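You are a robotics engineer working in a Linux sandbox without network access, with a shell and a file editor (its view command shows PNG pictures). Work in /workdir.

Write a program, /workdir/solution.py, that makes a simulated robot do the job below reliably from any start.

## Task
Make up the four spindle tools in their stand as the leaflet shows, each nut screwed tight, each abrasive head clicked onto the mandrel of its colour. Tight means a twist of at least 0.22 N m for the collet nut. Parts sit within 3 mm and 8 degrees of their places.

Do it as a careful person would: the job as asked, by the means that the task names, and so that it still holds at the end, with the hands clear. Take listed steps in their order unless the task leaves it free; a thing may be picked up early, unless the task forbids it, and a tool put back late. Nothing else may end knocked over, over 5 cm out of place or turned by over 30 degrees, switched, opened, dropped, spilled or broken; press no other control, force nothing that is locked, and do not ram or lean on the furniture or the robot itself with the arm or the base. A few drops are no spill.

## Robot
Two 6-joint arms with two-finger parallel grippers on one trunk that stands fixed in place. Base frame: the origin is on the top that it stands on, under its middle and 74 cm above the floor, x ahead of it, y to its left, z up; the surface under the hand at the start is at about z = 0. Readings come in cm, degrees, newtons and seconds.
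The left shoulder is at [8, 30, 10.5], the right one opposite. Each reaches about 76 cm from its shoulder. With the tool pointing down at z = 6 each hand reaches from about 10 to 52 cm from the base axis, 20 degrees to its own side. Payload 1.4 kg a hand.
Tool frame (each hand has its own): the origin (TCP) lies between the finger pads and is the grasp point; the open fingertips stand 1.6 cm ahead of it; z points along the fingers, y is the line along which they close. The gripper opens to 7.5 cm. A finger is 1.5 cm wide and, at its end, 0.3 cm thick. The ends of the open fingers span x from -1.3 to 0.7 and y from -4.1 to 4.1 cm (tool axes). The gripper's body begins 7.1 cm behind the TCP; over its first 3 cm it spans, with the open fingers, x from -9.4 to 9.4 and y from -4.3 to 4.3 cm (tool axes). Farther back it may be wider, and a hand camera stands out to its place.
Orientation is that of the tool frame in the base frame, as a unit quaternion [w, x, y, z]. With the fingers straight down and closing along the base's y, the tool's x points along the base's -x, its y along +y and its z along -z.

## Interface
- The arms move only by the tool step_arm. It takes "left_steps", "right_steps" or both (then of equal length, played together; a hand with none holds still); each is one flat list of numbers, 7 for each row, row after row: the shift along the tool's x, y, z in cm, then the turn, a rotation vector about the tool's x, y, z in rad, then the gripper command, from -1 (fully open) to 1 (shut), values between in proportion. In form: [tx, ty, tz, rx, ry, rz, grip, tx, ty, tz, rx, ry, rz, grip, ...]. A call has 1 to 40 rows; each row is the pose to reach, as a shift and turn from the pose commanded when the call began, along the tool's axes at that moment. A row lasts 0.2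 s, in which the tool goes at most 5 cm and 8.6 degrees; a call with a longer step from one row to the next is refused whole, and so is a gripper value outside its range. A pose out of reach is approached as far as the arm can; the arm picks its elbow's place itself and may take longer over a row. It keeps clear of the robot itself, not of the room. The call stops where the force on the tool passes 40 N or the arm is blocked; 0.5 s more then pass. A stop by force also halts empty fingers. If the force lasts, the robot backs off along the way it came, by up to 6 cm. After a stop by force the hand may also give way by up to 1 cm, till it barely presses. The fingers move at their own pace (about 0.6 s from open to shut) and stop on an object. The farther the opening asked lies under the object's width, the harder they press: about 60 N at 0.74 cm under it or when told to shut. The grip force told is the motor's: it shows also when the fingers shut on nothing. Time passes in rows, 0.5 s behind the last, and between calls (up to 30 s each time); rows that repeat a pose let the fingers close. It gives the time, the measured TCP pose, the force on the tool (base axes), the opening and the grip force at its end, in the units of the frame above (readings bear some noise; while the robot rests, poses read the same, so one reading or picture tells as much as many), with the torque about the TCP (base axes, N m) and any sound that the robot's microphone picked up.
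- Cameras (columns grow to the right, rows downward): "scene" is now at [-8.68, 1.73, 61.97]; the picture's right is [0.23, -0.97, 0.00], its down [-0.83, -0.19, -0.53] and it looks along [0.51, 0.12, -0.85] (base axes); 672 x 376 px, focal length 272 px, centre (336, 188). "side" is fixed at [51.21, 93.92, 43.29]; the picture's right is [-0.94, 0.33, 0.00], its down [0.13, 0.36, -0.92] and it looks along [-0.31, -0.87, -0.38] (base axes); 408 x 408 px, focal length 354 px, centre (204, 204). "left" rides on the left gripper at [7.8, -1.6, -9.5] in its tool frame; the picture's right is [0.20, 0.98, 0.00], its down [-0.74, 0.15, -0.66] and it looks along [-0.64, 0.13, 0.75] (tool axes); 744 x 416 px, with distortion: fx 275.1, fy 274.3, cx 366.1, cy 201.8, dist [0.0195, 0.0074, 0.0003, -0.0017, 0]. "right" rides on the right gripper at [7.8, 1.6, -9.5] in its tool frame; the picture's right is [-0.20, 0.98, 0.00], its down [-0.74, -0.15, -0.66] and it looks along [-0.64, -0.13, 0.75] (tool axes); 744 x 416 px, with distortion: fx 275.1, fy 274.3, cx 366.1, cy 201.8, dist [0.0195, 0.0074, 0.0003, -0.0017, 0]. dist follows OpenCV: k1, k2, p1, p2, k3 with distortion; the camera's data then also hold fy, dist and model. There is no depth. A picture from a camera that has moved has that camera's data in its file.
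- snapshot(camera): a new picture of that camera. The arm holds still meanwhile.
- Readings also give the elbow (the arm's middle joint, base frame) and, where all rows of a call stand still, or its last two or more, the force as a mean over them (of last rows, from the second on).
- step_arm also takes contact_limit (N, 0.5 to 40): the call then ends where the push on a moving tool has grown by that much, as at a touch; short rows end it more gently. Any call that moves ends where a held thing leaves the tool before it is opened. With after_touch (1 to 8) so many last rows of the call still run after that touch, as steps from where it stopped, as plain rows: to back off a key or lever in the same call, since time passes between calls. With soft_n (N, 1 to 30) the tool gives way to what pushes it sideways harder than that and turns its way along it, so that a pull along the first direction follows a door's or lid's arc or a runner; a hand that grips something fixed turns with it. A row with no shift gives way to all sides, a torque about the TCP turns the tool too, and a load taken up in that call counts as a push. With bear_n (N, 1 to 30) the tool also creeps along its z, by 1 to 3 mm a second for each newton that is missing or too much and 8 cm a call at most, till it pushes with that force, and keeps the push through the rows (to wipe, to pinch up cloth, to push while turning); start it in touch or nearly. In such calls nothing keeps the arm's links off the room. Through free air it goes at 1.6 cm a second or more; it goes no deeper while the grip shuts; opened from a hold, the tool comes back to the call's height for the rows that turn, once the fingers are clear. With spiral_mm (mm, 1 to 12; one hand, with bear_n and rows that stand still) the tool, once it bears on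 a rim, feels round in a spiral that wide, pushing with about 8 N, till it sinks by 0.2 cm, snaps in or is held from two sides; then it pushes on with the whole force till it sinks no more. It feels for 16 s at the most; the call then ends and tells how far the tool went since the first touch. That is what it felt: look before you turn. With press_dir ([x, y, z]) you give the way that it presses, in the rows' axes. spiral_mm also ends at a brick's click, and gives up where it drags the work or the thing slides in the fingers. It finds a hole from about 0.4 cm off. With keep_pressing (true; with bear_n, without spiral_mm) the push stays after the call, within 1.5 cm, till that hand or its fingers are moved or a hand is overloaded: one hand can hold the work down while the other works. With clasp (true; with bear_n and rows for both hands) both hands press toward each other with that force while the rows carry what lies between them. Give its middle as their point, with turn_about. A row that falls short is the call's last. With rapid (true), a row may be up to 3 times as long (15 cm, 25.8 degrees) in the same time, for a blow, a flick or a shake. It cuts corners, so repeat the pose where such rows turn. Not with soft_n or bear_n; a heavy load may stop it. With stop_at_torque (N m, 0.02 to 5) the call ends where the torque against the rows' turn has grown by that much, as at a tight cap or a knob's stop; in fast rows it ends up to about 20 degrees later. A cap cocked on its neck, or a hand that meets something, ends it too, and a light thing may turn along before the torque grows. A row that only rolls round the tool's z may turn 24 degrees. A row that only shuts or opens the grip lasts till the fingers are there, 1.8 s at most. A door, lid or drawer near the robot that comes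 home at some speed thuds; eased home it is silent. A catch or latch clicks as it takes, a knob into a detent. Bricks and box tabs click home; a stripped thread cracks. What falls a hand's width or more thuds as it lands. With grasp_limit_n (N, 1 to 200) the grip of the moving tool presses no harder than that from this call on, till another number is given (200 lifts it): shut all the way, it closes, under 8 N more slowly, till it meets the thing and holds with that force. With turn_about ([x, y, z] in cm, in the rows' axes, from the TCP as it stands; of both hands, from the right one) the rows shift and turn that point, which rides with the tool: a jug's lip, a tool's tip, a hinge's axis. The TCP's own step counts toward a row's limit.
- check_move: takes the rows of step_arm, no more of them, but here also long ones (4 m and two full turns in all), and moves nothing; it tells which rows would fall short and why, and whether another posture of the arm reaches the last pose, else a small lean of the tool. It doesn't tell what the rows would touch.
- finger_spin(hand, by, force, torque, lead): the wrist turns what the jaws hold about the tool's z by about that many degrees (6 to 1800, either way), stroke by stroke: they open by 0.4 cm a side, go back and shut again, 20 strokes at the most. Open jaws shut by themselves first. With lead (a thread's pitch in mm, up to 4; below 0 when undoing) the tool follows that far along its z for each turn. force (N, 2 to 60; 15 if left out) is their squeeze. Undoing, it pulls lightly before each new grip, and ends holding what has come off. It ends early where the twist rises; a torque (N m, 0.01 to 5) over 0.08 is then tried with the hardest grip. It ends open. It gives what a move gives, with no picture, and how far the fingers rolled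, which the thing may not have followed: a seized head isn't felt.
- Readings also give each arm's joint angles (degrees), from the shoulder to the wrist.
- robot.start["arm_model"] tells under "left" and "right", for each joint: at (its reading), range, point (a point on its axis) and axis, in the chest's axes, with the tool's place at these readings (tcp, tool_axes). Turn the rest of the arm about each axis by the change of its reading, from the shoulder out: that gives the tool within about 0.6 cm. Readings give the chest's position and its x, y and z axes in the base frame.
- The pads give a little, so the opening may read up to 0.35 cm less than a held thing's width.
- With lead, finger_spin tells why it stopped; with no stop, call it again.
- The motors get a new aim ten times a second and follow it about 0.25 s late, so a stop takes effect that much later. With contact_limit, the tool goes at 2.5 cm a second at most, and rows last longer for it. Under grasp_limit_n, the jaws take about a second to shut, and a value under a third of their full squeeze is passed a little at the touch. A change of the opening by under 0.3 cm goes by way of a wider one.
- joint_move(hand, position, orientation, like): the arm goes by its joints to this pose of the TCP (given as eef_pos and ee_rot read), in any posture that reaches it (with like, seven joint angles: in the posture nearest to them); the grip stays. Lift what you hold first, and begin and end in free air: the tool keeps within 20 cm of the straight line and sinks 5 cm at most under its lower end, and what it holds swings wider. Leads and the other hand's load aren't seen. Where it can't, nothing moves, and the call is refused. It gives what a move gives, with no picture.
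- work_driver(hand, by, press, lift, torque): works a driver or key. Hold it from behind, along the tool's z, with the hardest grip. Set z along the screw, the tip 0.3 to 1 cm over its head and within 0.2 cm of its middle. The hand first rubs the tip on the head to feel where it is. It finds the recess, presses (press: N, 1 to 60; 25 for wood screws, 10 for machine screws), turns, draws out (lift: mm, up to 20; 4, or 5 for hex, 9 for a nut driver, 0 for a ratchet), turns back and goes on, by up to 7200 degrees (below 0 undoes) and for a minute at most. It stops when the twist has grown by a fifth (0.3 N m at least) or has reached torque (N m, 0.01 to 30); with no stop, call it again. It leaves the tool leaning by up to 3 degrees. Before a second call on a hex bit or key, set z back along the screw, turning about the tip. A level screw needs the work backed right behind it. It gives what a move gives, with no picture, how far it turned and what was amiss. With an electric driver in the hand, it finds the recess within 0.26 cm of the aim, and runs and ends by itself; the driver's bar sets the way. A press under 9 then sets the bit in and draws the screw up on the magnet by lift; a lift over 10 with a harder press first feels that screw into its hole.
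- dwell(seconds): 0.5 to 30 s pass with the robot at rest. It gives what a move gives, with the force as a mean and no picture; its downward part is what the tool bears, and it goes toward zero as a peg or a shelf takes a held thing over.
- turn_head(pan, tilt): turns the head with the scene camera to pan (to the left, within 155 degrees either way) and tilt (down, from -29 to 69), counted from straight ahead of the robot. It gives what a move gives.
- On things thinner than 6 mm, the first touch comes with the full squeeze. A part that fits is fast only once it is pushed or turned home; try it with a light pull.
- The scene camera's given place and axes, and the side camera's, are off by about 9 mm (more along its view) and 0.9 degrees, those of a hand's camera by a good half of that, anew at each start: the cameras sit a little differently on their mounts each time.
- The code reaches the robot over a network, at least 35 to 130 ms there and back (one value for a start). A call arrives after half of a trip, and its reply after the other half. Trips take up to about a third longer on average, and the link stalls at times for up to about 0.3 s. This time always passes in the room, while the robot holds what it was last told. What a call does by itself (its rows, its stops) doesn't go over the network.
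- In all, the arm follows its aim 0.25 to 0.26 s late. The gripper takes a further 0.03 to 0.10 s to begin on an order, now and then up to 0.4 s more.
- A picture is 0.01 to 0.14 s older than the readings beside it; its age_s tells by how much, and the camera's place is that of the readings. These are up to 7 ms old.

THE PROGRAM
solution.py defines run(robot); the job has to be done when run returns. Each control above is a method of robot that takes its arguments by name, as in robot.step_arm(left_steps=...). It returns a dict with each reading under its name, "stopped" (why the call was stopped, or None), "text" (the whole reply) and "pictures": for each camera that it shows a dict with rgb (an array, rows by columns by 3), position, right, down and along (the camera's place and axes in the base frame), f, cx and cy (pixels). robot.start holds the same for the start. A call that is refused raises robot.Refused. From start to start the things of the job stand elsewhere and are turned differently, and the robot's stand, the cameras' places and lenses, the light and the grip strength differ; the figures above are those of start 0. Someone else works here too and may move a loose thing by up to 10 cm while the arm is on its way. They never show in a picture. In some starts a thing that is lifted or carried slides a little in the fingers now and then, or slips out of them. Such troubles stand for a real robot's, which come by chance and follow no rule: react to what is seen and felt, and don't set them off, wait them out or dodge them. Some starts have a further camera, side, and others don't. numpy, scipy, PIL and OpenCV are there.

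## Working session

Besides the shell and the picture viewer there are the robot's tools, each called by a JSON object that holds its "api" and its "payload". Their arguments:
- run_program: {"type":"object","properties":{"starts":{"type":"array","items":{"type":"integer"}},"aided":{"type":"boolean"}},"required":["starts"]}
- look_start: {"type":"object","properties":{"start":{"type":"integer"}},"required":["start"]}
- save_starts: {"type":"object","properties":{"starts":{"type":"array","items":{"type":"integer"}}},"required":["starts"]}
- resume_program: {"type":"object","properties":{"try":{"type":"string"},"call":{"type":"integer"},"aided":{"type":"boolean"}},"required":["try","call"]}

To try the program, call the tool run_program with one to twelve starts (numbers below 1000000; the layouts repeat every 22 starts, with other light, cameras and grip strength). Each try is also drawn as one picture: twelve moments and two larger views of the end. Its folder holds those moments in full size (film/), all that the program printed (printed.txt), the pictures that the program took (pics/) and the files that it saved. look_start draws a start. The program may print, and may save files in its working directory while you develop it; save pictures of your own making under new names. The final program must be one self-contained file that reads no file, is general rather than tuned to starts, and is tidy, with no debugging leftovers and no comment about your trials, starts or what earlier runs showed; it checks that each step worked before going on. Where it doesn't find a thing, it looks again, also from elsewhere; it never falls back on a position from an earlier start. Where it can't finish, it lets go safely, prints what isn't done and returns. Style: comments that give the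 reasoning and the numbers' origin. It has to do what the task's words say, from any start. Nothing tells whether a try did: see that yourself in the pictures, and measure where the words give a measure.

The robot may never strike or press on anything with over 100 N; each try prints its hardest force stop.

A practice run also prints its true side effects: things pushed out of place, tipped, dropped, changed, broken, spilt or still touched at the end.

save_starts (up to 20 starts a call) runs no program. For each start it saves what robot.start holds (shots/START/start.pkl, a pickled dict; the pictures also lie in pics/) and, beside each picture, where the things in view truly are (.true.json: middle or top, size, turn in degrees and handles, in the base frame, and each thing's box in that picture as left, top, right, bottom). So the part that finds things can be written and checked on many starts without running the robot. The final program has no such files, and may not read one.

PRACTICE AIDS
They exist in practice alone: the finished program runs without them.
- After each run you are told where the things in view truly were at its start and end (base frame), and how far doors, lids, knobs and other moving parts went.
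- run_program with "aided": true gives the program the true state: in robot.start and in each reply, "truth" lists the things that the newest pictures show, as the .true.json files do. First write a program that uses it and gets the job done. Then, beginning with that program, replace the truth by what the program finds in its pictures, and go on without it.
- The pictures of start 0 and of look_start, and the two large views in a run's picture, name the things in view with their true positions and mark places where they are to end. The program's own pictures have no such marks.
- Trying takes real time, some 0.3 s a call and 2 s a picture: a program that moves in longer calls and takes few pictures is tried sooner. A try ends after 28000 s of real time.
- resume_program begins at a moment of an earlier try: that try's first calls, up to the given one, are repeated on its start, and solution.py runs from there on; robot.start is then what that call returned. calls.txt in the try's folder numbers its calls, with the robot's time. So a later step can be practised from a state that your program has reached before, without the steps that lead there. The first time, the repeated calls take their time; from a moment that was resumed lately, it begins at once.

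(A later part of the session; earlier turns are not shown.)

```bash
cd /workdir && cat src/a_geometry.py src/b_models.py
```

```text
import copy
import itertools
from types import SimpleNamespace

import cv2
import numpy as np
from scipy.spatial import ConvexHull
from scipy.spatial.transform import Rotation

# ---------------------------------------------------------------------------------------------
# Geometry. Lengths are in cm, angles in rad, poses are 4 x 4 matrices (or stacks of them).
# ---------------------------------------------------------------------------------------------

DEG = np.pi / 180
X, Y, Z = 0, 1, 2
UP = np.array([0., 0., 1.])


def norm(v):
    return np.linalg.norm(v, axis=-1)


def unit(v):
    return v / (norm(v)[..., None] + 1e-12)


def shift(v):
    v = np.asarray(v, float)
    pose = np.tile(np.eye(4), v.shape[:-1] + (1, 1))
    pose[..., :3, 3] = v
    return pose


def turn(axis, angle):
    angle = np.asarray(angle, float)
    pose = np.tile(np.eye(4), angle.shape + (1, 1))
    i, j = (axis + 1) % 3, (axis + 2) % 3
    pose[..., i, i] = pose[..., j, j] = np.cos(angle)
    pose[..., j, i] = np.sin(angle)
    pose[..., i, j] = -np.sin(angle)
    return pose


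def as_pose(step):
    """The pose for a shift and a rotation vector, six numbers."""
    step = np.asarray(step, float)
    pose = shift(step[..., :3])
    pose[..., :3, :3] = Rotation.from_rotvec(step[..., 3:]).as_matrix()
    return pose


def as_step(pose):
    return np.concatenate([place(pose), Rotation.from_matrix(pose[..., :3, :3]).as_rotvec()], -1)


def place(pose):
    return pose[..., :3, 3]


def axis_of(pose, axis=Z):
    return pose[..., :3, axis]


def inverse(pose):
    return np.linalg.inv(pose)


def carry(pose, points):
    return points @ np.swapaxes(pose[..., :3, :3], -1, -2) + place(pose)[..., None, :]


def nudged(pose, step):
    """The pose shifted, and turned about its own origin, along the axes that it is given in."""
    out = as_pose(step) @ shift(-place(pose)) @ pose
    out[..., :3, 3] += place(pose)
    return out


def laid_on(pose, other):
    """The pose brought to the other's origin and z axis by the least turn."""
    across = np.cross(axis_of(pose), axis_of(other))
    angle = np.arctan2(norm(across), axis_of(pose) @ axis_of(other))
    return nudged(pose, np.r_[place(other) - place(pose), unit(across) * angle])


def tilt_of(pose):
    return np.arccos(np.clip(pose[..., Z, Z], -1, 1))


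def heading_of(pose):
    return np.arctan2(pose[..., Y, X], pose[..., X, X])


def twists(origin, axes=np.eye(3)):
    """How unit shifts along, and turns about, three axes at an origin move space (6 x 6)."""
    return np.block([[axes, np.cross(origin, axes.T).T], [np.zeros((3, 3)), axes]])


def grid(*ranges):
    return [a.ravel() for a in np.meshgrid(*ranges, indexing='ij')]


# ---------------------------------------------------------------------------------------------
# The arm. Link lengths and joint ranges are those of robot.start["arm_model"], with the zeros
# and signs of the joints chosen so that one chain serves both arms.
# ---------------------------------------------------------------------------------------------

BASES = {'left': (6., 30., 0.), 'right': (6., -30., 0.)}
UPPER_ARM, FOREARM, FOREARM_RISE, WRIST = 26.4, 24.5, 6., 7.4
LINKS = shift([(0, 0, 0), (2, 0, 10.5), (0, 0, UPPER_ARM), (FOREARM, 0, FOREARM_RISE),
               (0, 0, -WRIST), (0, 0, 0)])
JOINT_AXES = (Z, Y, Y, Y, X, Z)
JOINT_LOW = np.array([-148, -88, -88, -178, -88, -118]) * DEG
JOINT_HIGH = np.array([148, 118, 85, -2, 88, 118]) * DEG
DOWN = turn(Y, np.pi)                       # a tool that points straight down
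WRIST_TO_TOOL = DOWN @ shift((4.4, 0, 16.63))


def chain(joints):
    """The frames of the six joints and of the tool, from the arm's own base."""
    frames, frame = [], np.eye(4)
    for k, axis in enumerate(JOINT_AXES):
        frame = frame @ LINKS[k] @ turn(axis, joints[..., k])
        frames.append(frame)
    return np.stack(frames + [frame @ WRIST_TO_TOOL], -3)


def solve_chain(tool):
    """The joints for a tool pose, elbow up; NaN where the wrist is out of reach."""
    wrist = tool @ inverse(WRIST_TO_TOOL)
    x, y, z = np.moveaxis(place(wrist), -1, 0)
    swing = np.arctan2(y, x)
    m = turn(Z, -swing) @ wrist
    pitch = np.arctan2(m[..., X, Z], m[..., Z, Z])
    out = np.hypot(x, y) - LINKS[1, X, 3] + WRIST * np.sin(pitch)
    up = z - LINKS[1, Z, 3] + WRIST * np.cos(pitch)
    span = np.hypot(out, up)
    cosine = (span**2 + UPPER_ARM**2 - FOREARM**2 - FOREARM_RISE**2) / (2 * span * UPPER_ARM)
    shoulder = np.arctan2(out, up) - np.arccos(np.where(abs(cosine) < 1, cosine, np.nan))
    fore = np.arctan2(out - UPPER_ARM * np.sin(shoulder), up - UPPER_ARM * np.cos(shoulder))
    fore = (fore - np.arctan2(FOREARM, FOREARM_RISE) + np.pi) % (2 * np.pi) - np.pi
    return np.stack([swing, shoulder, fore - shoulder, pitch - fore,
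                     -np.arcsin(np.clip(m[..., Y, Z], -1, 1)),
                     np.arctan2(m[..., Y, X], m[..., Y, Y])], -1)


def joint_room(joints):
    """How far the tightest joint is from its stop; negative out of reach."""
    return np.nan_to_num(np.minimum(joints - JOINT_LOW, JOINT_HIGH - joints).min(-1), nan=-1)


def joint_twists(frames):
    """How a unit turn of each joint moves space, one joint a row."""
    axes = np.stack([axis_of(frames[..., k, :, :], a) for k, a in enumerate(JOINT_AXES)], -2)
    return np.concatenate([np.cross(place(frames)[..., :6, :], axes), axes], -1)


def gravity_torque(frames):
    """The torque on each joint in kg m, from rough masses at the elbow, wrist and hand."""
    moves, torque = joint_twists(frames), 0
    for k, mass, centre in ((2, 1., (0, 0, 0)), (3, 1.2, (0, 0, 0)), (6, 1., (-3.5, 0, -11))):
        point = carry(frames[..., k, :, :], np.array([centre], float))
        rise = (moves[..., :3] + np.cross(moves[..., 3:], point))[..., Z]
        torque = torque + mass * rise * (np.arange(6) < k) / 100
    return torque


# ---------------------------------------------------------------------------------------------
# Colours. A pixel is divided by the table's colour in the same picture, which takes out the
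# light and the camera's cast. Its three features are log brightness, red - green and
# blue - green, the last two compressed so that near-greys stay apart.
# ---------------------------------------------------------------------------------------------

# Mean and spread of the three features, measured on pictures of each material.
COLOURS = {
    'table':  ((0.00, 0.00, 0.00), (0.22, 0.25, 0.30)),
    'blue':   ((-0.70, -2.10, 2.70), (0.30, 0.30, 0.25)),
    'hole':   ((-2.00, -2.00, 2.50), (0.60, 0.80, 0.70)),
    'grey':   ((-0.15, -0.90, 1.90), (0.25, 0.35, 0.25)),
    'rail':   ((-0.95, -0.50, 1.80), (0.25, 0.45, 0.35)),
    'white':  ((0.15, -0.50, 1.30), (0.30, 0.40, 0.45)),
    'paper':  ((0.15, -0.25, 1.15), (0.28, 0.30, 0.35)),
    'wall':   ((0.00, -0.80, 1.65), (0.28, 0.35, 0.35)),
    'red':    ((-0.55, 3.70, 0.00), (0.40, 0.35, 1.00)),
    'azure':  ((-0.45, -2.20, 3.10), (0.45, 0.50, 0.35)),
    'yellow': ((-0.45, 2.30, -3.50), (0.35, 0.40, 0.30)),
    'shade':  ((-0.50, 0.00, 0.00), (0.40, 0.45, 0.60)),
    'steel':  ((-0.40, -0.40, 1.30), (0.40, 0.55, 0.70)),
    'black':  ((-1.20, -0.20, 1.40), (0.40, 0.60, 0.75)),
    'brass':  ((-0.60, 2.30, -3.00), (0.35, 0.35, 0.35)),
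    'brown':  ((-0.95, 2.90, -1.10), (0.45, 0.30, 0.60)),
    'felt':   ((0.10, 0.00, 0.00), (0.22, 0.25, 0.30)),
    'maroon': ((-0.50, 2.70, 1.80), (0.25, 0.25, 0.35)),
    'bore':   ((-1.00, -0.70, 1.80), (0.70, 0.55, 0.50)),
    'finger': ((-1.00, -0.20, 1.30), (0.45, 0.55, 0.70)),
    'robot':  ((0.00, 0.00, 0.00), (9.00, 9.00, 9.00)),     # anything; never used as evidence
}
MATERIAL = SimpleNamespace(**{name: k for k, name in enumerate(COLOURS)})
BINS = 36                                                   # 36 ** 3 cells fit in 16 bits
FEATURE_LOW, FEATURE_HIGH = np.array([-3., -4.3, -4.3]), np.array([1., 4.3, 4.3])


def colour_features(relative):
    light = relative.mean(-1, keepdims=True) + .05
    tint = (relative[..., [0, 2]] - relative[..., [1]]) / light
    return np.concatenate([np.log(light / 1.05), np.arcsinh(tint / .05)], -1)


def colour_cells(relative):
    scaled = (colour_features(relative) - FEATURE_LOW) / (FEATURE_HIGH - FEATURE_LOW)
    cell = np.clip(scaled * BINS, 0, BINS - 1).astype(np.uint16)
    return (cell[..., 0] * BINS + cell[..., 1]) * BINS + cell[..., 2]


def colour_odds():
    """For each material and colour cell, the log odds against a colour drawn at random."""
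    cells = np.stack(grid(*[(np.arange(BINS) + .5) / BINS] * 3), -1)
    features = FEATURE_LOW + cells * (FEATURE_HIGH - FEATURE_LOW)
    odds = np.array([(1 + (((features - mean) / spread) ** 2).sum(1) / 8) ** -5.5
                     for mean, spread in COLOURS.values()])     # Student's t: glints and blur
    return np.log(1 + odds / odds.mean(1, keepdims=True)).astype(np.float32)


ODDS = colour_odds()


# ---------------------------------------------------------------------------------------------
# Shapes, each a union of convex solids. All sizes were measured by fitting these very models
# to close pictures; they are good to about half a millimetre.
# ---------------------------------------------------------------------------------------------

class Solid:
    def __init__(self, points, material):
        self.points, self.material = np.array(points, float), getattr(MATERIAL, material)
        hull = ConvexHull(self.points)
        _, first, face = np.unique(hull.equations.round(4) + 0., axis=0,
                                   return_index=True, return_inverse=True)
        face = face.ravel()
        self.planes = hull.equations[first]
        self.ball = ball_round(self.points)
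        mine, corner = np.nonzero(face[:, None] < face[hull.neighbors])
        ends = hull.simplices[mine[:, None], (corner[:, None] + [1, 2]) % 3]
        self.edges = self.points[ends]
        self.flanks = self.planes[np.c_[face[mine], face[hull.neighbors[mine, corner]]], :3]


class Shape:
    def __init__(self, *solids):
        self.solids = solids
        self.points = np.vstack([s.points for s in solids])
        self.edges = np.vstack([s.edges for s in solids])
        self.flanks = np.vstack([s.flanks for s in solids])
        self.sharp = (self.flanks[:, 0] * self.flanks[:, 1]).sum(1) < np.cos(28 * DEG)
        self.ball = ball_round(self.points)
        self.height, self.radius = self.points[:, Z].max(), norm(self.points[:, :2]).max()
        self.probes = None


def ball_round(points):
    centre = (points.min(0) + points.max(0)) / 2
    return centre, norm(points - centre).max()


def box(xs, ys, zs, material):
    return Solid(list(itertools.product(xs, ys, zs)), material)


def lathe(profile, material, x=0., y=0., sides=24):
    """A turned solid from (radius, height) pairs; the polygon has the circle's mean radius."""
    angles = np.arange(sides) * 2 * np.pi / sides
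    ring = (1 + (np.pi / sides) ** 2 / 3) * np.c_[np.cos(angles), np.sin(angles)]
    return Solid([(x + r * c, y + r * s, z) for r, z in profile for c, s in ring], material)


def spot(radius, z, material, x=0., y=0.):
    """The mouth of a hole, drawn as a thin disc."""
    return lathe([(radius, z - .01), (radius, z + .005)], material, x, y)


STAND_TOP = 6.
STATIONS = (10.8, 3.6, -3.6, -10.8)         # the holes along the stand, from left to right
LABEL_COLOURS = ('white', 'red', 'azure', 'yellow')
RACK_SLOTS, RACK_FLOOR = (6.75, 2.25, -2.25, -6.75), .4
FLANGE_LOW, FLANGE_HIGH, CHUCK_TOP = 4.65, 6.17, 9.6


def stand_shape(labels):
    depth = (-3.18, 3.18)
    solids = [box(depth, (-15, 15), (5.5, STAND_TOP), 'grey'),
              box((-3.18, -2.9), (-15, 15), (2.15, STAND_TOP), 'grey')]
    for side in (-1, 1):
        rail = ((1.98, STAND_TOP), (1.98, 6.4), (2.2, 6.7), (3., 6.7), (3., STAND_TOP))
        solids += [Solid([(side * x, y, z) for x, z in rail for y in (-14.5, 14.5)], 'rail'),
                   box(depth, (side * 14.23, side * 15), (0, STAND_TOP), 'grey'),
                   box(depth, (side * 14.23, side * 17.2), (0, .4), 'grey')]
        solids += [lathe([(.52, .4), (.52, .75)], 'rail', x, side * 16.2, 8) for x in (-2, 2)]
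    for y, colour in zip(STATIONS, labels):
        solids += [spot(1.6, STAND_TOP, 'shade', 0, y),
                   box((-3.19, -3.17), (y - 3.25, y + 3.25), (2.94, 5.1), colour)]
    return Shape(*solids)


def strip_shape(half_width, half_length, pegs):
    return Shape(box((-half_width, half_width), (-half_length, half_length), (0, .78), 'blue'),
                 *[lathe([(.27, .78), (.27, 1.47)], 'steel', 0, y, 8) for y in pegs])


def chuck_shape():
    """The flange is a disc of radius 2.3 with flats 1.9 from the axis, facing along x."""
    arc = np.linspace(-1, 1, 9) * np.arcsin(1.9 / 2.3)
    flange = [(2.3 * np.sin(a), side * 2.3 * np.cos(a), z)
              for side in (-1, 1) for a in arc for z in (FLANGE_LOW, FLANGE_HIGH)]
    return Shape(lathe([(.84, 0), (1.55, FLANGE_LOW)], 'steel'), Solid(flange, 'black'),
                 lathe([(1.6, FLANGE_HIGH), (1.6, CHUCK_TOP)], 'steel'),
                 spot(1.3, CHUCK_TOP, 'bore'))


def mandrel_shape(colour):
    return Shape(lathe([(.49, 0), (.49, 7.2)], colour),
                 lathe([(.36, 7.2), (.36, 8), (.25, 8.22), (.1, 8.3)], 'steel', sides=12))


def finger_shape(side):
    """A finger in the tool's axes, its pad in the plane y = 0."""
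    def section(z, front, back, inner, outer, back_outer):
        return [(front, side * inner, z), (front, side * outer, z),
                (back, side * inner, z), (back, side * back_outer, z)]
    knuckle = section(-.64, .55, -2.51, .02, .65, .33)
    tip = section(1.66, .56, -.44, 0, .31, .31) + section(1.39, .5, -.82, 0, .31, .31)
    root = section(-5.26, .56, -7.02, .43, 2.53, 2.53) + section(-6, .56, -7.5, .43, 2.5, 2.5)
    heel = section(-3.2, -4.8, -5.2, .4, 1.6, 1.6) + section(-5, -5, -9.7, .3, 2.5, 2.6)
    return Shape(Solid(tip + knuckle, 'finger'), Solid(knuckle + root, 'finger'),
                 Solid(heel + section(-6, -5, -9.7, .3, 2.5, 2.6), 'robot'))


SHAPES = {
    'stand': stand_shape(LABEL_COLOURS),
    'leaflet': Shape(Solid([(x, y, z) for y in (-21, 21) for x, z in ((0, 0), (14.85, 25.7), (20, 0))],
                           'paper')),
    'block': Shape(box((-6.5, 6.5), (-6.5, 6.5), (0, 5.17), 'blue'),
                   *[spot(1.65, 5.17, 'hole', x, y) for x in (-3.6, 3.6) for y in (-3.6, 3.6)]),
    'rack': Shape(box((-1.8, 1.8), (-9, 9), (0, 2.96), 'blue')),
    'long strip': strip_shape(2, 10.5, (-7.8, 0, 7.8)),
    'short strip': strip_shape(1.8, 9, RACK_SLOTS),
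    'chuck': chuck_shape(),
    'collet': Shape(lathe([(.91, 0), (1.19, 1.2), (1.19, 3.1), (1.05, 3.3)], 'brass'),
                    spot(.6, 3.3, 'bore')),
    'nut': Shape(lathe([(2.11, 0), (2.11, 1.81), (1.8, 2.3)], 'black'), spot(.58, 2.3, 'bore')),
    'router bit': Shape(lathe([(.49, 0), (.49, 8.8), (.3, 9)], 'steel')),
    'red mandrel': mandrel_shape('red'),
    'blue mandrel': mandrel_shape('azure'),
    'yellow mandrel': mandrel_shape('yellow'),
    'flap wheel': Shape(lathe([(1, 0), (1, 1.48)], 'red'),
                        lathe([(2.18, 1.48), (2.18, 3.75)], 'brown'), spot(.88, 3.8, 'red')),
    'felt bob': Shape(lathe([(1.05, 0), (1.05, 1.38)], 'azure'),
                      lathe([(1.6, 1.38), (1.6, 3.5), (1.15, 4.4), (.5, 5)], 'felt')),
    'disc pad': Shape(lathe([(1, 0), (1, 1.7)], 'yellow'),
                      lathe([(1, 1.7), (2.5, 2.34), (2.5, 2.5)], 'yellow'),
                      lathe([(2.5, 2.5), (2.5, 3)], 'maroon')),
}
LANDMARKS = ('stand', 'block', 'rack', 'long strip', 'short strip')
SHANKS = {'white': 'router bit', 'red': 'red mandrel', 'azure': 'blue mandrel', 'yellow': 'yellow mandrel'}
HEADS = {'red': 'flap wheel', 'azure': 'felt bob', 'yellow': 'disc pad'}
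ROUND = ('collet', 'nut', *SHANKS.values(), *HEADS.values())
FINGERS = {side: finger_shape(side) for side in (-1, 1)}

# The rest of the robot, roughly and a little large: it only hides things. One shape a frame.
LIMBS = {
    0: Shape(lathe([(5, 0), (5, 14)], 'robot', 1, 0, 8)),
    1: Shape(box((-3.6, 3.6), (-4.2, 4.2), (-4, 30), 'robot')),
    2: Shape(box((-3.5, 28), (-4.2, 4.2), (-3, 9.5), 'robot')),
    3: Shape(box((-4, 4), (-4.5, 4.5), (-11, 4), 'robot'), box((3, 9.8), (-4, 4), (-10.6, -2.8), 'robot')),
    6: Shape(box((-9.8, 1.1), (-6.5, 6.5), (-9, -5.4), 'robot'),
             box((-9.6, -.8), (-3.6, 3.6), (-18, -9), 'robot')),
}
STALK = Shape(box((-2, 10), (-3.2, 3.2), (-13, -9), 'robot'))
FOOTINGS = Shape(Solid([(x + dx, dy, z) for x, z in ((0, 0), (-12, 50))       # the head's mast
                        for dx in (-2.5, 2.5) for dy in (-2.3, 2.3)], 'robot'),
                 lathe([(5.8, 0), (5.8, 4), (3.5, 10)], 'robot', sides=12),
                 *[box((x - 4.2, x + 4.2), (y - 10.2, y + 10.2), (0, .6), 'robot')
                   for x, y, _ in BASES.values()])


class Body:
    """A shape at a pose: in the base frame, or in the tool frame of the arm that holds it."""

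    def __init__(self, kind, pose, shape=None, holder=None):
        self.kind, self.pose, self.holder = kind, pose, holder
        self.shape = shape or SHAPES[kind]

    def nudge(self, step):
        moved = nudged(self.pose, step)
        # Pictures say nothing of how a round part is turned about its axis.
        self.pose = laid_on(self.pose, moved) if self.kind in ROUND else moved

    def middle(self, pose=None):
        return carry(self.pose if pose is None else pose, self.shape.ball[0][None])[0]
```

```bash
cd /workdir && cat src/c_pictures.py src/d_world.py
```

```text
# ---------------------------------------------------------------------------------------------
# Pictures, and what the models would look like in them.
# ---------------------------------------------------------------------------------------------

class Rays:
    """Rays from one eye, with the first surface that each meets: the table, or a body."""

    def __init__(self, eye, directions, scene=(), table=True):
        self.eye, self.directions = eye, directions
        sinking = (directions[:, Z] < -1e-3) & table
        self.depth = np.where(sinking, -eye[Z] / np.minimum(directions[:, Z], -1e-3), 1e3)
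        self.material = np.full(len(directions), MATERIAL.table)
        self.index = np.full(len(directions), -1)
        self.normal = np.tile(UP, (len(directions), 1))
        for index, (body, pose) in enumerate(scene):
            self.add(body.shape, pose, index)

    def add(self, shape, pose, index=0):
        def passing(eye, directions, centre, radius):
            offset = centre - eye
            along = directions @ offset
            return np.flatnonzero((offset @ offset - along**2 < radius**2) & (along > -radius))

        axes = pose[:3, :3]
        near = passing(self.eye, self.directions, place(pose) + axes @ shape.ball[0], shape.ball[1])
        if not len(near):
            return
        eye, directions = (self.eye - place(pose)) @ axes, self.directions[near] @ axes
        for solid in shape.solids:
            close = passing(eye, directions, *solid.ball)
            if not len(close):
                continue
            rate = directions[close] @ solid.planes[:, :3].T + 1e-12
            depth = -(solid.planes[:, :3] @ eye + solid.planes[:, 3]) / rate
            entries = np.where(rate < 0, depth, -1e9)
            entry, leave = entries.max(1), np.where(rate >= 0, depth, 1e9).min(1)
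            hit = (0 < entry) & (entry < leave) & (entry < self.depth[near[close]])
            rays = near[close[hit]]
            self.depth[rays], self.material[rays], self.index[rays] = entry[hit], solid.material, index
            self.normal[rays] = solid.planes[entries[hit].argmax(1), :3] @ axes.T

    def points(self):
        return self.eye + self.directions * self.depth[:, None]


class View:
    """One picture, with the arms' readings at the time. World.stage gives it its pose."""

    def __init__(self, camera, picture, postures):
        self.camera, self.postures = camera, postures
        self.rgb = np.ascontiguousarray(picture['rgb'], np.uint8)
        self.size = np.array(self.rgb.shape[1::-1])
        self.focal = np.array([picture['f'], picture.get('fy', picture['f'])])
        self.centre = np.array([picture['cx'], picture['cy']])
        self.lens = np.array(picture.get('dist', np.zeros(5)), float)
        self.told = shift(picture['position'])
        axes = np.transpose([picture[name] for name in ('right', 'down', 'along')])
        self.told[:3, :3] = Rotation.from_matrix(axes).as_matrix()
        self.pose, self.frames, self.cells, self.fitted = self.told, None, None, False

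    def project(self, points):
        """Pixels of points; those behind the camera land far outside the picture."""
        local = (points - place(self.pose)) @ self.pose[:3, :3]
        depth = np.maximum(local[..., Z], .3)
        x, y = np.clip(local[..., X] / depth, -3, 3), np.clip(local[..., Y] / depth, -3, 3)
        k1, k2, p1, p2 = self.lens[:4]
        square = x * x + y * y
        gain = 1 + square * (k1 + k2 * square) + 2 * (p1 * y + p2 * x)
        pixels = np.stack([x * gain + p2 * square, y * gain + p1 * square], -1)
        return np.where(local[..., Z:] > .3, pixels * self.focal + self.centre, -3000)

    def directions(self, pixels):
        matrix = np.vstack([np.c_[np.diag(self.focal), self.centre], UP])
        flat = cv2.undistortPoints(pixels.astype(float).reshape(-1, 1, 2), matrix, self.lens)[:, 0]
        return unit(np.c_[flat, np.ones(len(flat))] @ self.pose[:3, :3].T)

    def cast(self, pixels, scene):
        return Rays(place(self.pose), self.directions(pixels), scene)

    def lattice(self, stride):
        rows, columns = grid(*[np.arange(stride // 2, n, stride) for n in self.size[::-1]])
        return np.c_[columns, rows]

    def shows(self, pixels, margin=2):
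        return ((pixels > margin) & (pixels < self.size - 1 - margin)).all(-1)

    def cells_at(self, pixels):
        pixels = np.clip(pixels + .5, 0, self.size - 1).astype(np.int32)
        return self.cells[pixels[..., 1], pixels[..., 0]]

    def flow(self, points):
        """How the pixels of points move with a twist of space: n x 2 x 6."""
        moved = self.project(points[:, None] + .01 * np.eye(3)) - self.project(points)[:, None]
        by_shift = np.swapaxes(moved, 1, 2) / .01
        return np.concatenate([by_shift, np.cross(points[:, None], by_shift)], -1)

    def outline(self, scene, wanted, spacing):
        """Evenly spaced points on the visible edges of some bodies, with what lies each side."""
        eye, found = place(self.pose), []
        for index in wanted:
            body, pose = scene[index]
            local_eye = (eye - place(pose)) @ pose[:3, :3]
            facing = np.einsum('efk,ek->ef', body.shape.flanks, local_eye - body.shape.edges[:, 0]) > 0
            edges = body.shape.edges[facing.any(1) & (body.shape.sharp | ~facing.all(1))]
            # Long edges are cut into pieces of 2 cm, since near pieces look longer than far ones.
            pieces = np.ceil(norm(edges[:, 1] - edges[:, 0]) / 2).astype(int)
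            edge = np.repeat(np.arange(len(edges)), pieces)
            run = (edges[edge, 1] - edges[edge, 0]) / pieces[edge, None]
            start = edges[edge, 0] + run * (np.arange(len(edge)) - np.searchsorted(edge, edge))[:, None]
            sight = start + run / 2 - local_eye
            count = norm(np.cross(run, sight)) / np.maximum(norm(sight), 4)**2 * self.focal[0] / spacing
            marks = np.arange(.5, count.sum())
            k = np.searchsorted(count.cumsum(), marks)
            points = start[k] + run[k] * ((count.cumsum()[k] - marks) / count[k])[:, None]
            found.append((np.full(len(k), index), points, carry(pose, points),
                          carry(pose, points + .01 * unit(run[k]))))
        index, local, points, ahead = map(np.concatenate, zip(*found))
        pixels = self.project(points)
        keep = np.flatnonzero(self.shows(pixels, 5))
        if not len(keep):
            return None
        normals = unit(self.project(ahead[keep]) - pixels[keep])[:, ::-1] * (1, -1)
        beside = self.directions(np.vstack([pixels[keep] - 1.5 * normals, pixels[keep] + 1.5 * normals]))
        rays = Rays(eye, np.vstack([unit(points[keep] - eye), beside]), scene)
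        behind = norm(points[keep] - eye) - rays.depth.reshape(3, -1)
        sides, facets = rays.material.reshape(3, -1)[1:], rays.normal.reshape(3, -1, 3)[1:]
        visible = (behind[0] < .04) & (behind.max(0) < 1.2) & (sides != MATERIAL.robot).all(0)
        visible &= (sides[0] != sides[1]) | ((facets[0] * facets[1]).sum(1) < .7)
        keep = keep[visible]
        if not len(keep):
            return None
        return SimpleNamespace(index=index[keep], local=local[keep], normals=normals[visible],
                               sides=sides[:, visible])

    def edges_near(self, pixels, outline, doubt):
        """For each outline point, the likeliest edge along its normal: offset and quality."""
        offsets = np.arange(-1, 1.001, 1 / 32) * 16
        offsets = offsets[abs(offsets) <= min(2.5 * doubt.max(), 13) + 3]
        line = pixels[:, None] + offsets[:, None] * outline.normals[:, None]
        along = outline.normals[:, None, ::-1] * (1, -1)
        # Three lines average the grain, and the square root evens it between dark and bright.
        profile = np.mean([cv2.remap(self.rgb, (line + k * along).astype(np.float32), None, cv2.INTER_LINEAR,
                                     borderMode=cv2.BORDER_REPLICATE) for k in (-1, 0, 1)], 0)
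        profile = 12 * np.sqrt(profile + 8)
        slope = norm(profile[:, 2:] - profile[:, :-2])
        before, peak, after, offsets = slope[:, 2:-4], slope[:, 3:-3], slope[:, 4:-2], offsets[4:-4]
        cells = self.cells_at(line)
        fits = np.minimum(ODDS[outline.sides[0, :, None], cells[:, :-8]] / 2, 1)
        fits += np.minimum(ODDS[outline.sides[1, :, None], cells[:, 8:]] / 2, 1)
        quality = np.clip((peak - 3) / 10, 0, 1) * (.2 + .4 * fits) * (peak >= before) * (peak > after)
        best = (quality * np.exp(-.5 * (offsets / doubt[:, None])**2)).argmax(1)
        before, peak, after, quality = [a[np.arange(len(best)), best] for a in (before, peak, after, quality)]
        fine = np.clip(.25 * (after - before) / (2 * peak - before - after + 1e-6), -.25, .25)
        return offsets[best] + fine, quality * (abs(offsets[best]) < 3 * doubt)


# ---------------------------------------------------------------------------------------------
# The world as believed: one Kalman filter over the errors of both arms and all cameras and the
# poses of all bodies. Every picture improves all of them.
# ---------------------------------------------------------------------------------------------

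CAMERA_MOUNTS = {                           # the task's figures, as shift and rotation vector
    'left': as_pose([7.77, -1.64, -9.49, -.5992, -.4875, 1.3048]),
    'right': as_pose([7.79, 1.64, -9.48, -.5138, -.6325, 1.6891]),
}


def spread(xy, z, tilt, yaw):
    return np.array([xy, xy, z, tilt * DEG, tilt * DEG, yaw * DEG])


class Arm:
    """An arm's readings, and the errors that lie between them and its true pose."""

    # Joint zeros; sag per kg m; play that changes as the joints move; base; camera mount.
    ZERO, SAG, PLAY, BASE, MOUNT = (slice(k, k + 6) for k in range(0, 30, 6))
    PLAY_SPREAD = np.array([.06, .06, .06, .1, .1, .1]) * DEG
    SPREAD = np.r_[np.array([1, .7, .7, 3, 3, 3]) * DEG, np.array([0, .2, .2, 1, 2, 0]) * DEG,
                   PLAY_SPREAD, spread(.4, .3, .7, .4), spread(.45, .55, .35, .35)]

    def __init__(self, name):
        self.name, self.errors = name, np.zeros(30)
        self.errors[self.SAG] = np.array([0, -.4, -.6, -4.8, -8.5, 0]) * DEG
        self.joints, self.width, self.load = None, None, None

    def read(self, reply):
        angles, side = reply[self.name + '_joint angles'], 1 if self.name == 'left' else -1
        joints = np.array([-side * angles[0], angles[1], angles[3] - 90, angles[4] - 90,
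                           side * (angles[5] - 90), side * angles[6]]) * DEG
        # The angles are rounded to 0.1 degrees, 0.7 mm at the tool; its place is told more finely.
        frames = chain(joints)
        moves, tip = joint_twists(frames), place(frames[6])
        miss = np.array(reply[self.name + '_eef_pos']) - BASES[self.name] - tip
        self.joints = joints + np.linalg.lstsq((moves[:, :3] + np.cross(moves[:, 3:], tip)).T, miss, rcond=None)[0]
        self.width = reply[self.name + '_gripper_width']

    def nudge(self, step):
        self.errors += step

    def base(self):
        return shift(BASES[self.name]) @ as_pose(self.errors[self.BASE])

    def mount(self):
        return nudged(CAMERA_MOUNTS[self.name], self.errors[self.MOUNT])

    def bend(self, joints):
        errors = self.errors
        return errors[self.ZERO] + errors[self.PLAY] + errors[self.SAG] * gravity_torque(chain(joints))

    def frames(self, joints):
        return self.base() @ chain(joints + self.bend(joints))

    def tool(self, joints=None):
        """Where the tool truly is at these readings."""
        return self.frames(self.joints if joints is None else joints)[..., 6, :, :]

    def joints_for(self, tool):
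        """The readings at which the tool is truly at this pose."""
        joints = solve_chain(inverse(self.base()) @ tool)
        return joints - self.bend(joints)

    def tool_twists(self, frames):
        """How each error moves the tool: 6 x 30."""
        by_joint = joint_twists(frames).T
        return np.hstack([by_joint, by_joint * gravity_torque(frames), by_joint,
                          twists(np.array(BASES[self.name])), np.zeros((6, 6))])


class FixedCamera:
    """How the scene or side camera sits off the pose that it is said to have."""

    SPREAD = spread(.7, 1., .8, .8)

    def __init__(self):
        self.offset = np.eye(4)

    def nudge(self, step):
        self.offset = self.offset @ as_pose(step)


class World:
    def __init__(self):
        self.slots, self.cov, self.bodies = {}, np.zeros((0, 0)), []
        self.arms = {name: Arm(name) for name in BASES}
        self.cameras = {**self.arms, 'scene': FixedCamera(), 'side': FixedCamera()}
        for camera in self.cameras.values():
            self.doubt(camera, camera.SPREAD)
        self.settled, self.table_colour = {}, {}
        self.random = np.random.default_rng(0)

    def doubt(self, owner, sigmas):
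        """Forgets what is known of the owner's errors; they now have these spreads."""
        if owner not in self.slots:
            self.slots[owner] = len(self.cov) + np.arange(len(sigmas))
            self.cov = np.pad(self.cov, (0, len(sigmas)))
        slots = self.slots[owner]
        self.cov[slots] = self.cov[:, slots] = 0
        self.cov[slots, slots] = sigmas**2

    def add(self, body, sigmas):
        self.bodies.append(body)
        self.doubt(body, sigmas)
        return body

    def remove(self, body):
        self.bodies.remove(body)
        keep = np.delete(np.arange(len(self.cov)), self.slots.pop(body))
        self.cov = self.cov[np.ix_(keep, keep)]
        self.slots = {owner: np.searchsorted(keep, slots) for owner, slots in self.slots.items()}

    def frozen(self):
        """A copy to try things out in: its cameras stay where each picture's fit left them."""
        twin = copy.copy(self)
        twin.slots, twin.cov, twin.bodies = {}, np.zeros((0, 0)), list(self.bodies)
        return twin

    def nudge(self, step):
        for owner, slots in self.slots.items():
            owner.nudge(step[slots])

    def loosen(self, arm, joints):
        """The play that a picture has shown holds nearby, and fades over some 15 degrees."""
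        moved = norm(joints - self.settled.get(arm, joints))
        kept, slots = np.exp(-(moved + .02) / .25), self.slots[arm][Arm.PLAY]
        self.settled[arm] = joints
        arm.errors[Arm.PLAY] *= kept
        self.cov[slots] *= kept
        self.cov[:, slots] *= kept
        self.cov[slots, slots] += (1 - kept**2) * Arm.PLAY_SPREAD**2

    def other(self, arm):
        return next(other for other in self.arms.values() if other is not arm)

    def pose_of(self, body):
        return body.holder.tool() @ body.pose if body.holder else body.pose

    def view(self, camera, picture):
        """Wraps a picture, and sorts its pixels by their colour against the table's."""
        view = View(camera, picture, {arm: (arm.joints, arm.width) for arm in self.arms.values()})
        pixels = view.lattice(12)
        rays = view.cast(pixels, self.stage(view))
        x, y, _ = rays.points().T
        smooth = cv2.GaussianBlur(view.rgb.astype(np.float32), (0, 0), .7)
        bare = smooth[pixels[:, 1], pixels[:, 0]][(rays.index < 0) & (0 < x) & (x < 60) & (abs(y) < 75)]
        # The table is the one warm, pale thing here: blue is 0.75 to 0.97 of red on every camera.
        red, green, blue = bare.T + 1
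        bare = bare[(.7 * red < blue) & (blue < .97 * red) & (abs(green / red - .95) < .12) & (red > 60)]
        if len(bare) > 40 or camera not in self.table_colour:
            self.table_colour[camera] = np.median(bare, 0) if len(bare) else np.array([135., 127, 110])
        view.cells = colour_cells(smooth / self.table_colour[camera].astype(np.float32))
        return view

    def stage(self, view):
        """Sets the view's pose as now believed, and lists (body, pose) for all that it may show."""
        frames, camera = view.frames, self.cameras[view.camera]
        if camera in self.slots:
            frames = view.frames = {arm: arm.frames(joints) for arm, (joints, _) in view.postures.items()}
            view.pose = frames[camera][6] @ camera.mount() if camera in frames else view.told @ camera.offset
        scene = [(b, frames[b.holder][6] @ b.pose if b.holder else b.pose) for b in self.bodies]
        scene.append((Body('robot', None, FOOTINGS), np.eye(4)))
        for arm, (_, width) in view.postures.items():
            tool = frames[arm][6]
            scene += [(Body('robot', None, shape), frames[arm][k]) for k, shape in LIMBS.items()]
            scene += [(Body('finger', None, shape, arm), tool @ shift((0, side * width / 2, 0)))
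                      for side, shape in FINGERS.items()]
            if arm is not camera:
                scene.append((Body('robot', None, STALK), tool))
        return scene

    def sway(self, view, body, pose):
        """How each error in the filter moves a body against the view's camera: 6 x n."""
        moves, camera = np.zeros((6, len(self.cov))), self.cameras[view.camera]
        axes = view.frames[body.holder][6, :3, :3] if body.holder else np.eye(3)
        if body in self.slots:
            moves[:, self.slots[body]] = twists(place(pose), axes)
        if camera not in self.slots:
            return moves
        if body.holder:
            moves[:, self.slots[body.holder]] += body.holder.tool_twists(view.frames[body.holder])
        if camera in view.frames:
            own = camera.tool_twists(view.frames[camera])
            own[:, Arm.MOUNT] = twists(place(view.pose), view.frames[camera][6, :3, :3])
        else:
            own = twists(place(view.pose), view.pose[:3, :3])
        moves[:, self.slots[camera]] -= own
        return moves

    def align(self, view, prior, scene, wanted):
        """A rough step that lays the bodies on their colours, by the cross-entropy method."""
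        corners = np.vstack([view.project(carry(scene[k][1], scene[k][0].shape.points)) for k in wanted])
        pixels = view.lattice(1)
        pixels = pixels[((pixels >= corners.min(0)) & (pixels <= corners.max(0))).all(1)]
        pixels = pixels[self.random.permutation(len(pixels))[:12000]]
        if not len(pixels):
            return np.zeros(len(self.cov))
        rays = view.cast(pixels, scene)
        chosen = np.flatnonzero(np.isin(rays.index, wanted))[:500]
        if len(chosen) < 10:
            return np.zeros(len(self.cov))
        pixels, material = pixels[chosen], rays.material[chosen]
        sways = {k: self.sway(view, *scene[k]) for k in wanted}
        values, vectors = np.linalg.eigh(prior)
        root = vectors * np.sqrt(np.maximum(values, 0))
        moves = np.vstack([flow @ sways[k] for flow, k in zip(view.flow(rays.points()[chosen]), rays.index[chosen])])
        # Only the few mixes of errors that move pixels much are worth a search.
        modes = np.linalg.svd(moves @ root, full_matrices=False)[2][:8]
        root, best = root @ modes.T, np.zeros(len(modes))
        moves, scatter = (moves @ root).T, 1.3 * np.eye(len(modes))
        for count in (2000, 700, 500, 400, 300, 300, 300):
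            tries = best + self.random.normal(size=(count, len(best))) @ scatter.T
            cells = view.cells_at(pixels + (tries @ moves).reshape(count, -1, 2))
            score = np.clip(ODDS[material, cells] - ODDS[MATERIAL.table, cells], -4, 4).mean(1)
            elite = tries[np.argsort(.01 * (tries**2).sum(1) - score)[:30]]
            best, scatter = elite.mean(0), np.linalg.cholesky(1.5 * np.cov(elite.T) + 1e-5 * np.eye(len(best)))
        return root @ best

    def fit(self, view, bodies=None, fingers=False):
        """Learns from a picture. Returns, for each body in it, how many outline points show and
        the share of them that found their edge; nothing if the fixtures cannot be made to fit."""
        camera = self.cameras[view.camera]
        if camera in view.postures and camera in self.slots:
            self.loosen(camera, view.postures[camera][0])
        for widening in (0, 0, .3, 1):
            prior = self.cov.copy()
            if camera in self.slots:
                prior[self.slots[camera], self.slots[camera]] += (widening * camera.SPREAD)**2
            seen, step, cov = self.match(view, prior, self.bodies if bodies is None else bodies, fingers)
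            counts, shares = np.transpose([seen[b] for b in seen if b.kind in LANDMARKS] + [(0, 0)])
            unsure = camera in self.slots and prior[self.slots[camera], self.slots[camera]].max() > .15
            if counts @ shares >= (.7 if widening or unsure else .55) * counts.sum() - 30 * (not unsure):
                self.cov, view.fitted = cov, True
                return seen
            self.nudge(-step)
        self.stage(view)
        view.fitted = False
        return {}

    def match(self, view, prior, bodies, fingers):
        """One iterated Kalman update on edges, sought in a narrowing band round the outlines."""
        scene, total, cov, seen = self.stage(view), np.zeros(len(prior)), prior, {}
        wanted = [k for k, (body, _) in enumerate(scene) if body in bodies or
                  (fingers and body.kind == 'finger' and body.holder.name == view.camera)]
        for stage in range(8):
            if stage in (0, 1, 3, 5):
                outline = view.outline(scene, wanted, 3.)
            if outline is None:
                self.nudge(-total)
                return {}, 0 * total, prior
            groups = {k: outline.index == k for k in np.unique(outline.index)}
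            sways = {k: self.sway(view, *scene[k]) for k in groups}
            points, doubt = np.zeros_like(outline.local), np.zeros(len(outline.local))
            for k, own in groups.items():
                points[own] = carry(scene[k][1], outline.local[own])
            slopes = np.einsum('ni,nij->nj', outline.normals, view.flow(points))
            for k, own in groups.items():
                doubt[own] = abs((slopes[own] @ (sways[k] @ cov @ sways[k].T) * slopes[own]).sum(1))**.5
            if stage == 0:
                # Edges can be told apart only within a few pixels; colours reach farther.
                lost = [k for k, own in groups.items() if np.percentile(doubt[own], 80) > 3]
                step = self.align(view, prior, scene, lost) if lost else total
                band = min(doubt.max(), 3)
            else:
                # In pixels: the grain, and a quarter of a millimetre for the models' errors.
                noise = np.hypot(.45, .025 * view.focal[0] / norm(points - place(view.pose)))
                doubt = np.hypot(band if stage < 4 else np.minimum(doubt, band), 1.6 * noise)
                offset, quality = view.edges_near(view.project(points), outline, doubt)
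                # Neighbours on an edge share their error: about six count as one.
                weight = quality / (1 + (offset / doubt)**2)**2 / noise**2 / 6
                firm, pull, seen, band = np.zeros_like(cov), np.zeros_like(total), {}, .7 * band
                for k, own in groups.items():
                    share = np.mean((quality[own] > .25) & (abs(offset[own]) < 1.5 * doubt[own]))
                    seen[scene[k][0]] = own.sum(), share
                    weighted = slopes[own].T * weight[own] * min(1, (share / .4)**4)
                    firm += sways[k].T @ (weighted @ slopes[own]) @ sways[k]
                    pull += sways[k].T @ (weighted @ offset[own])
                cov = np.linalg.solve(np.eye(len(cov)) + prior @ firm, prior)
                step = cov @ (pull + firm @ total) - total
            self.nudge(step)
            total, scene = total + step, self.stage(view)
        return seen, total, (cov + cov.T) / 2
```

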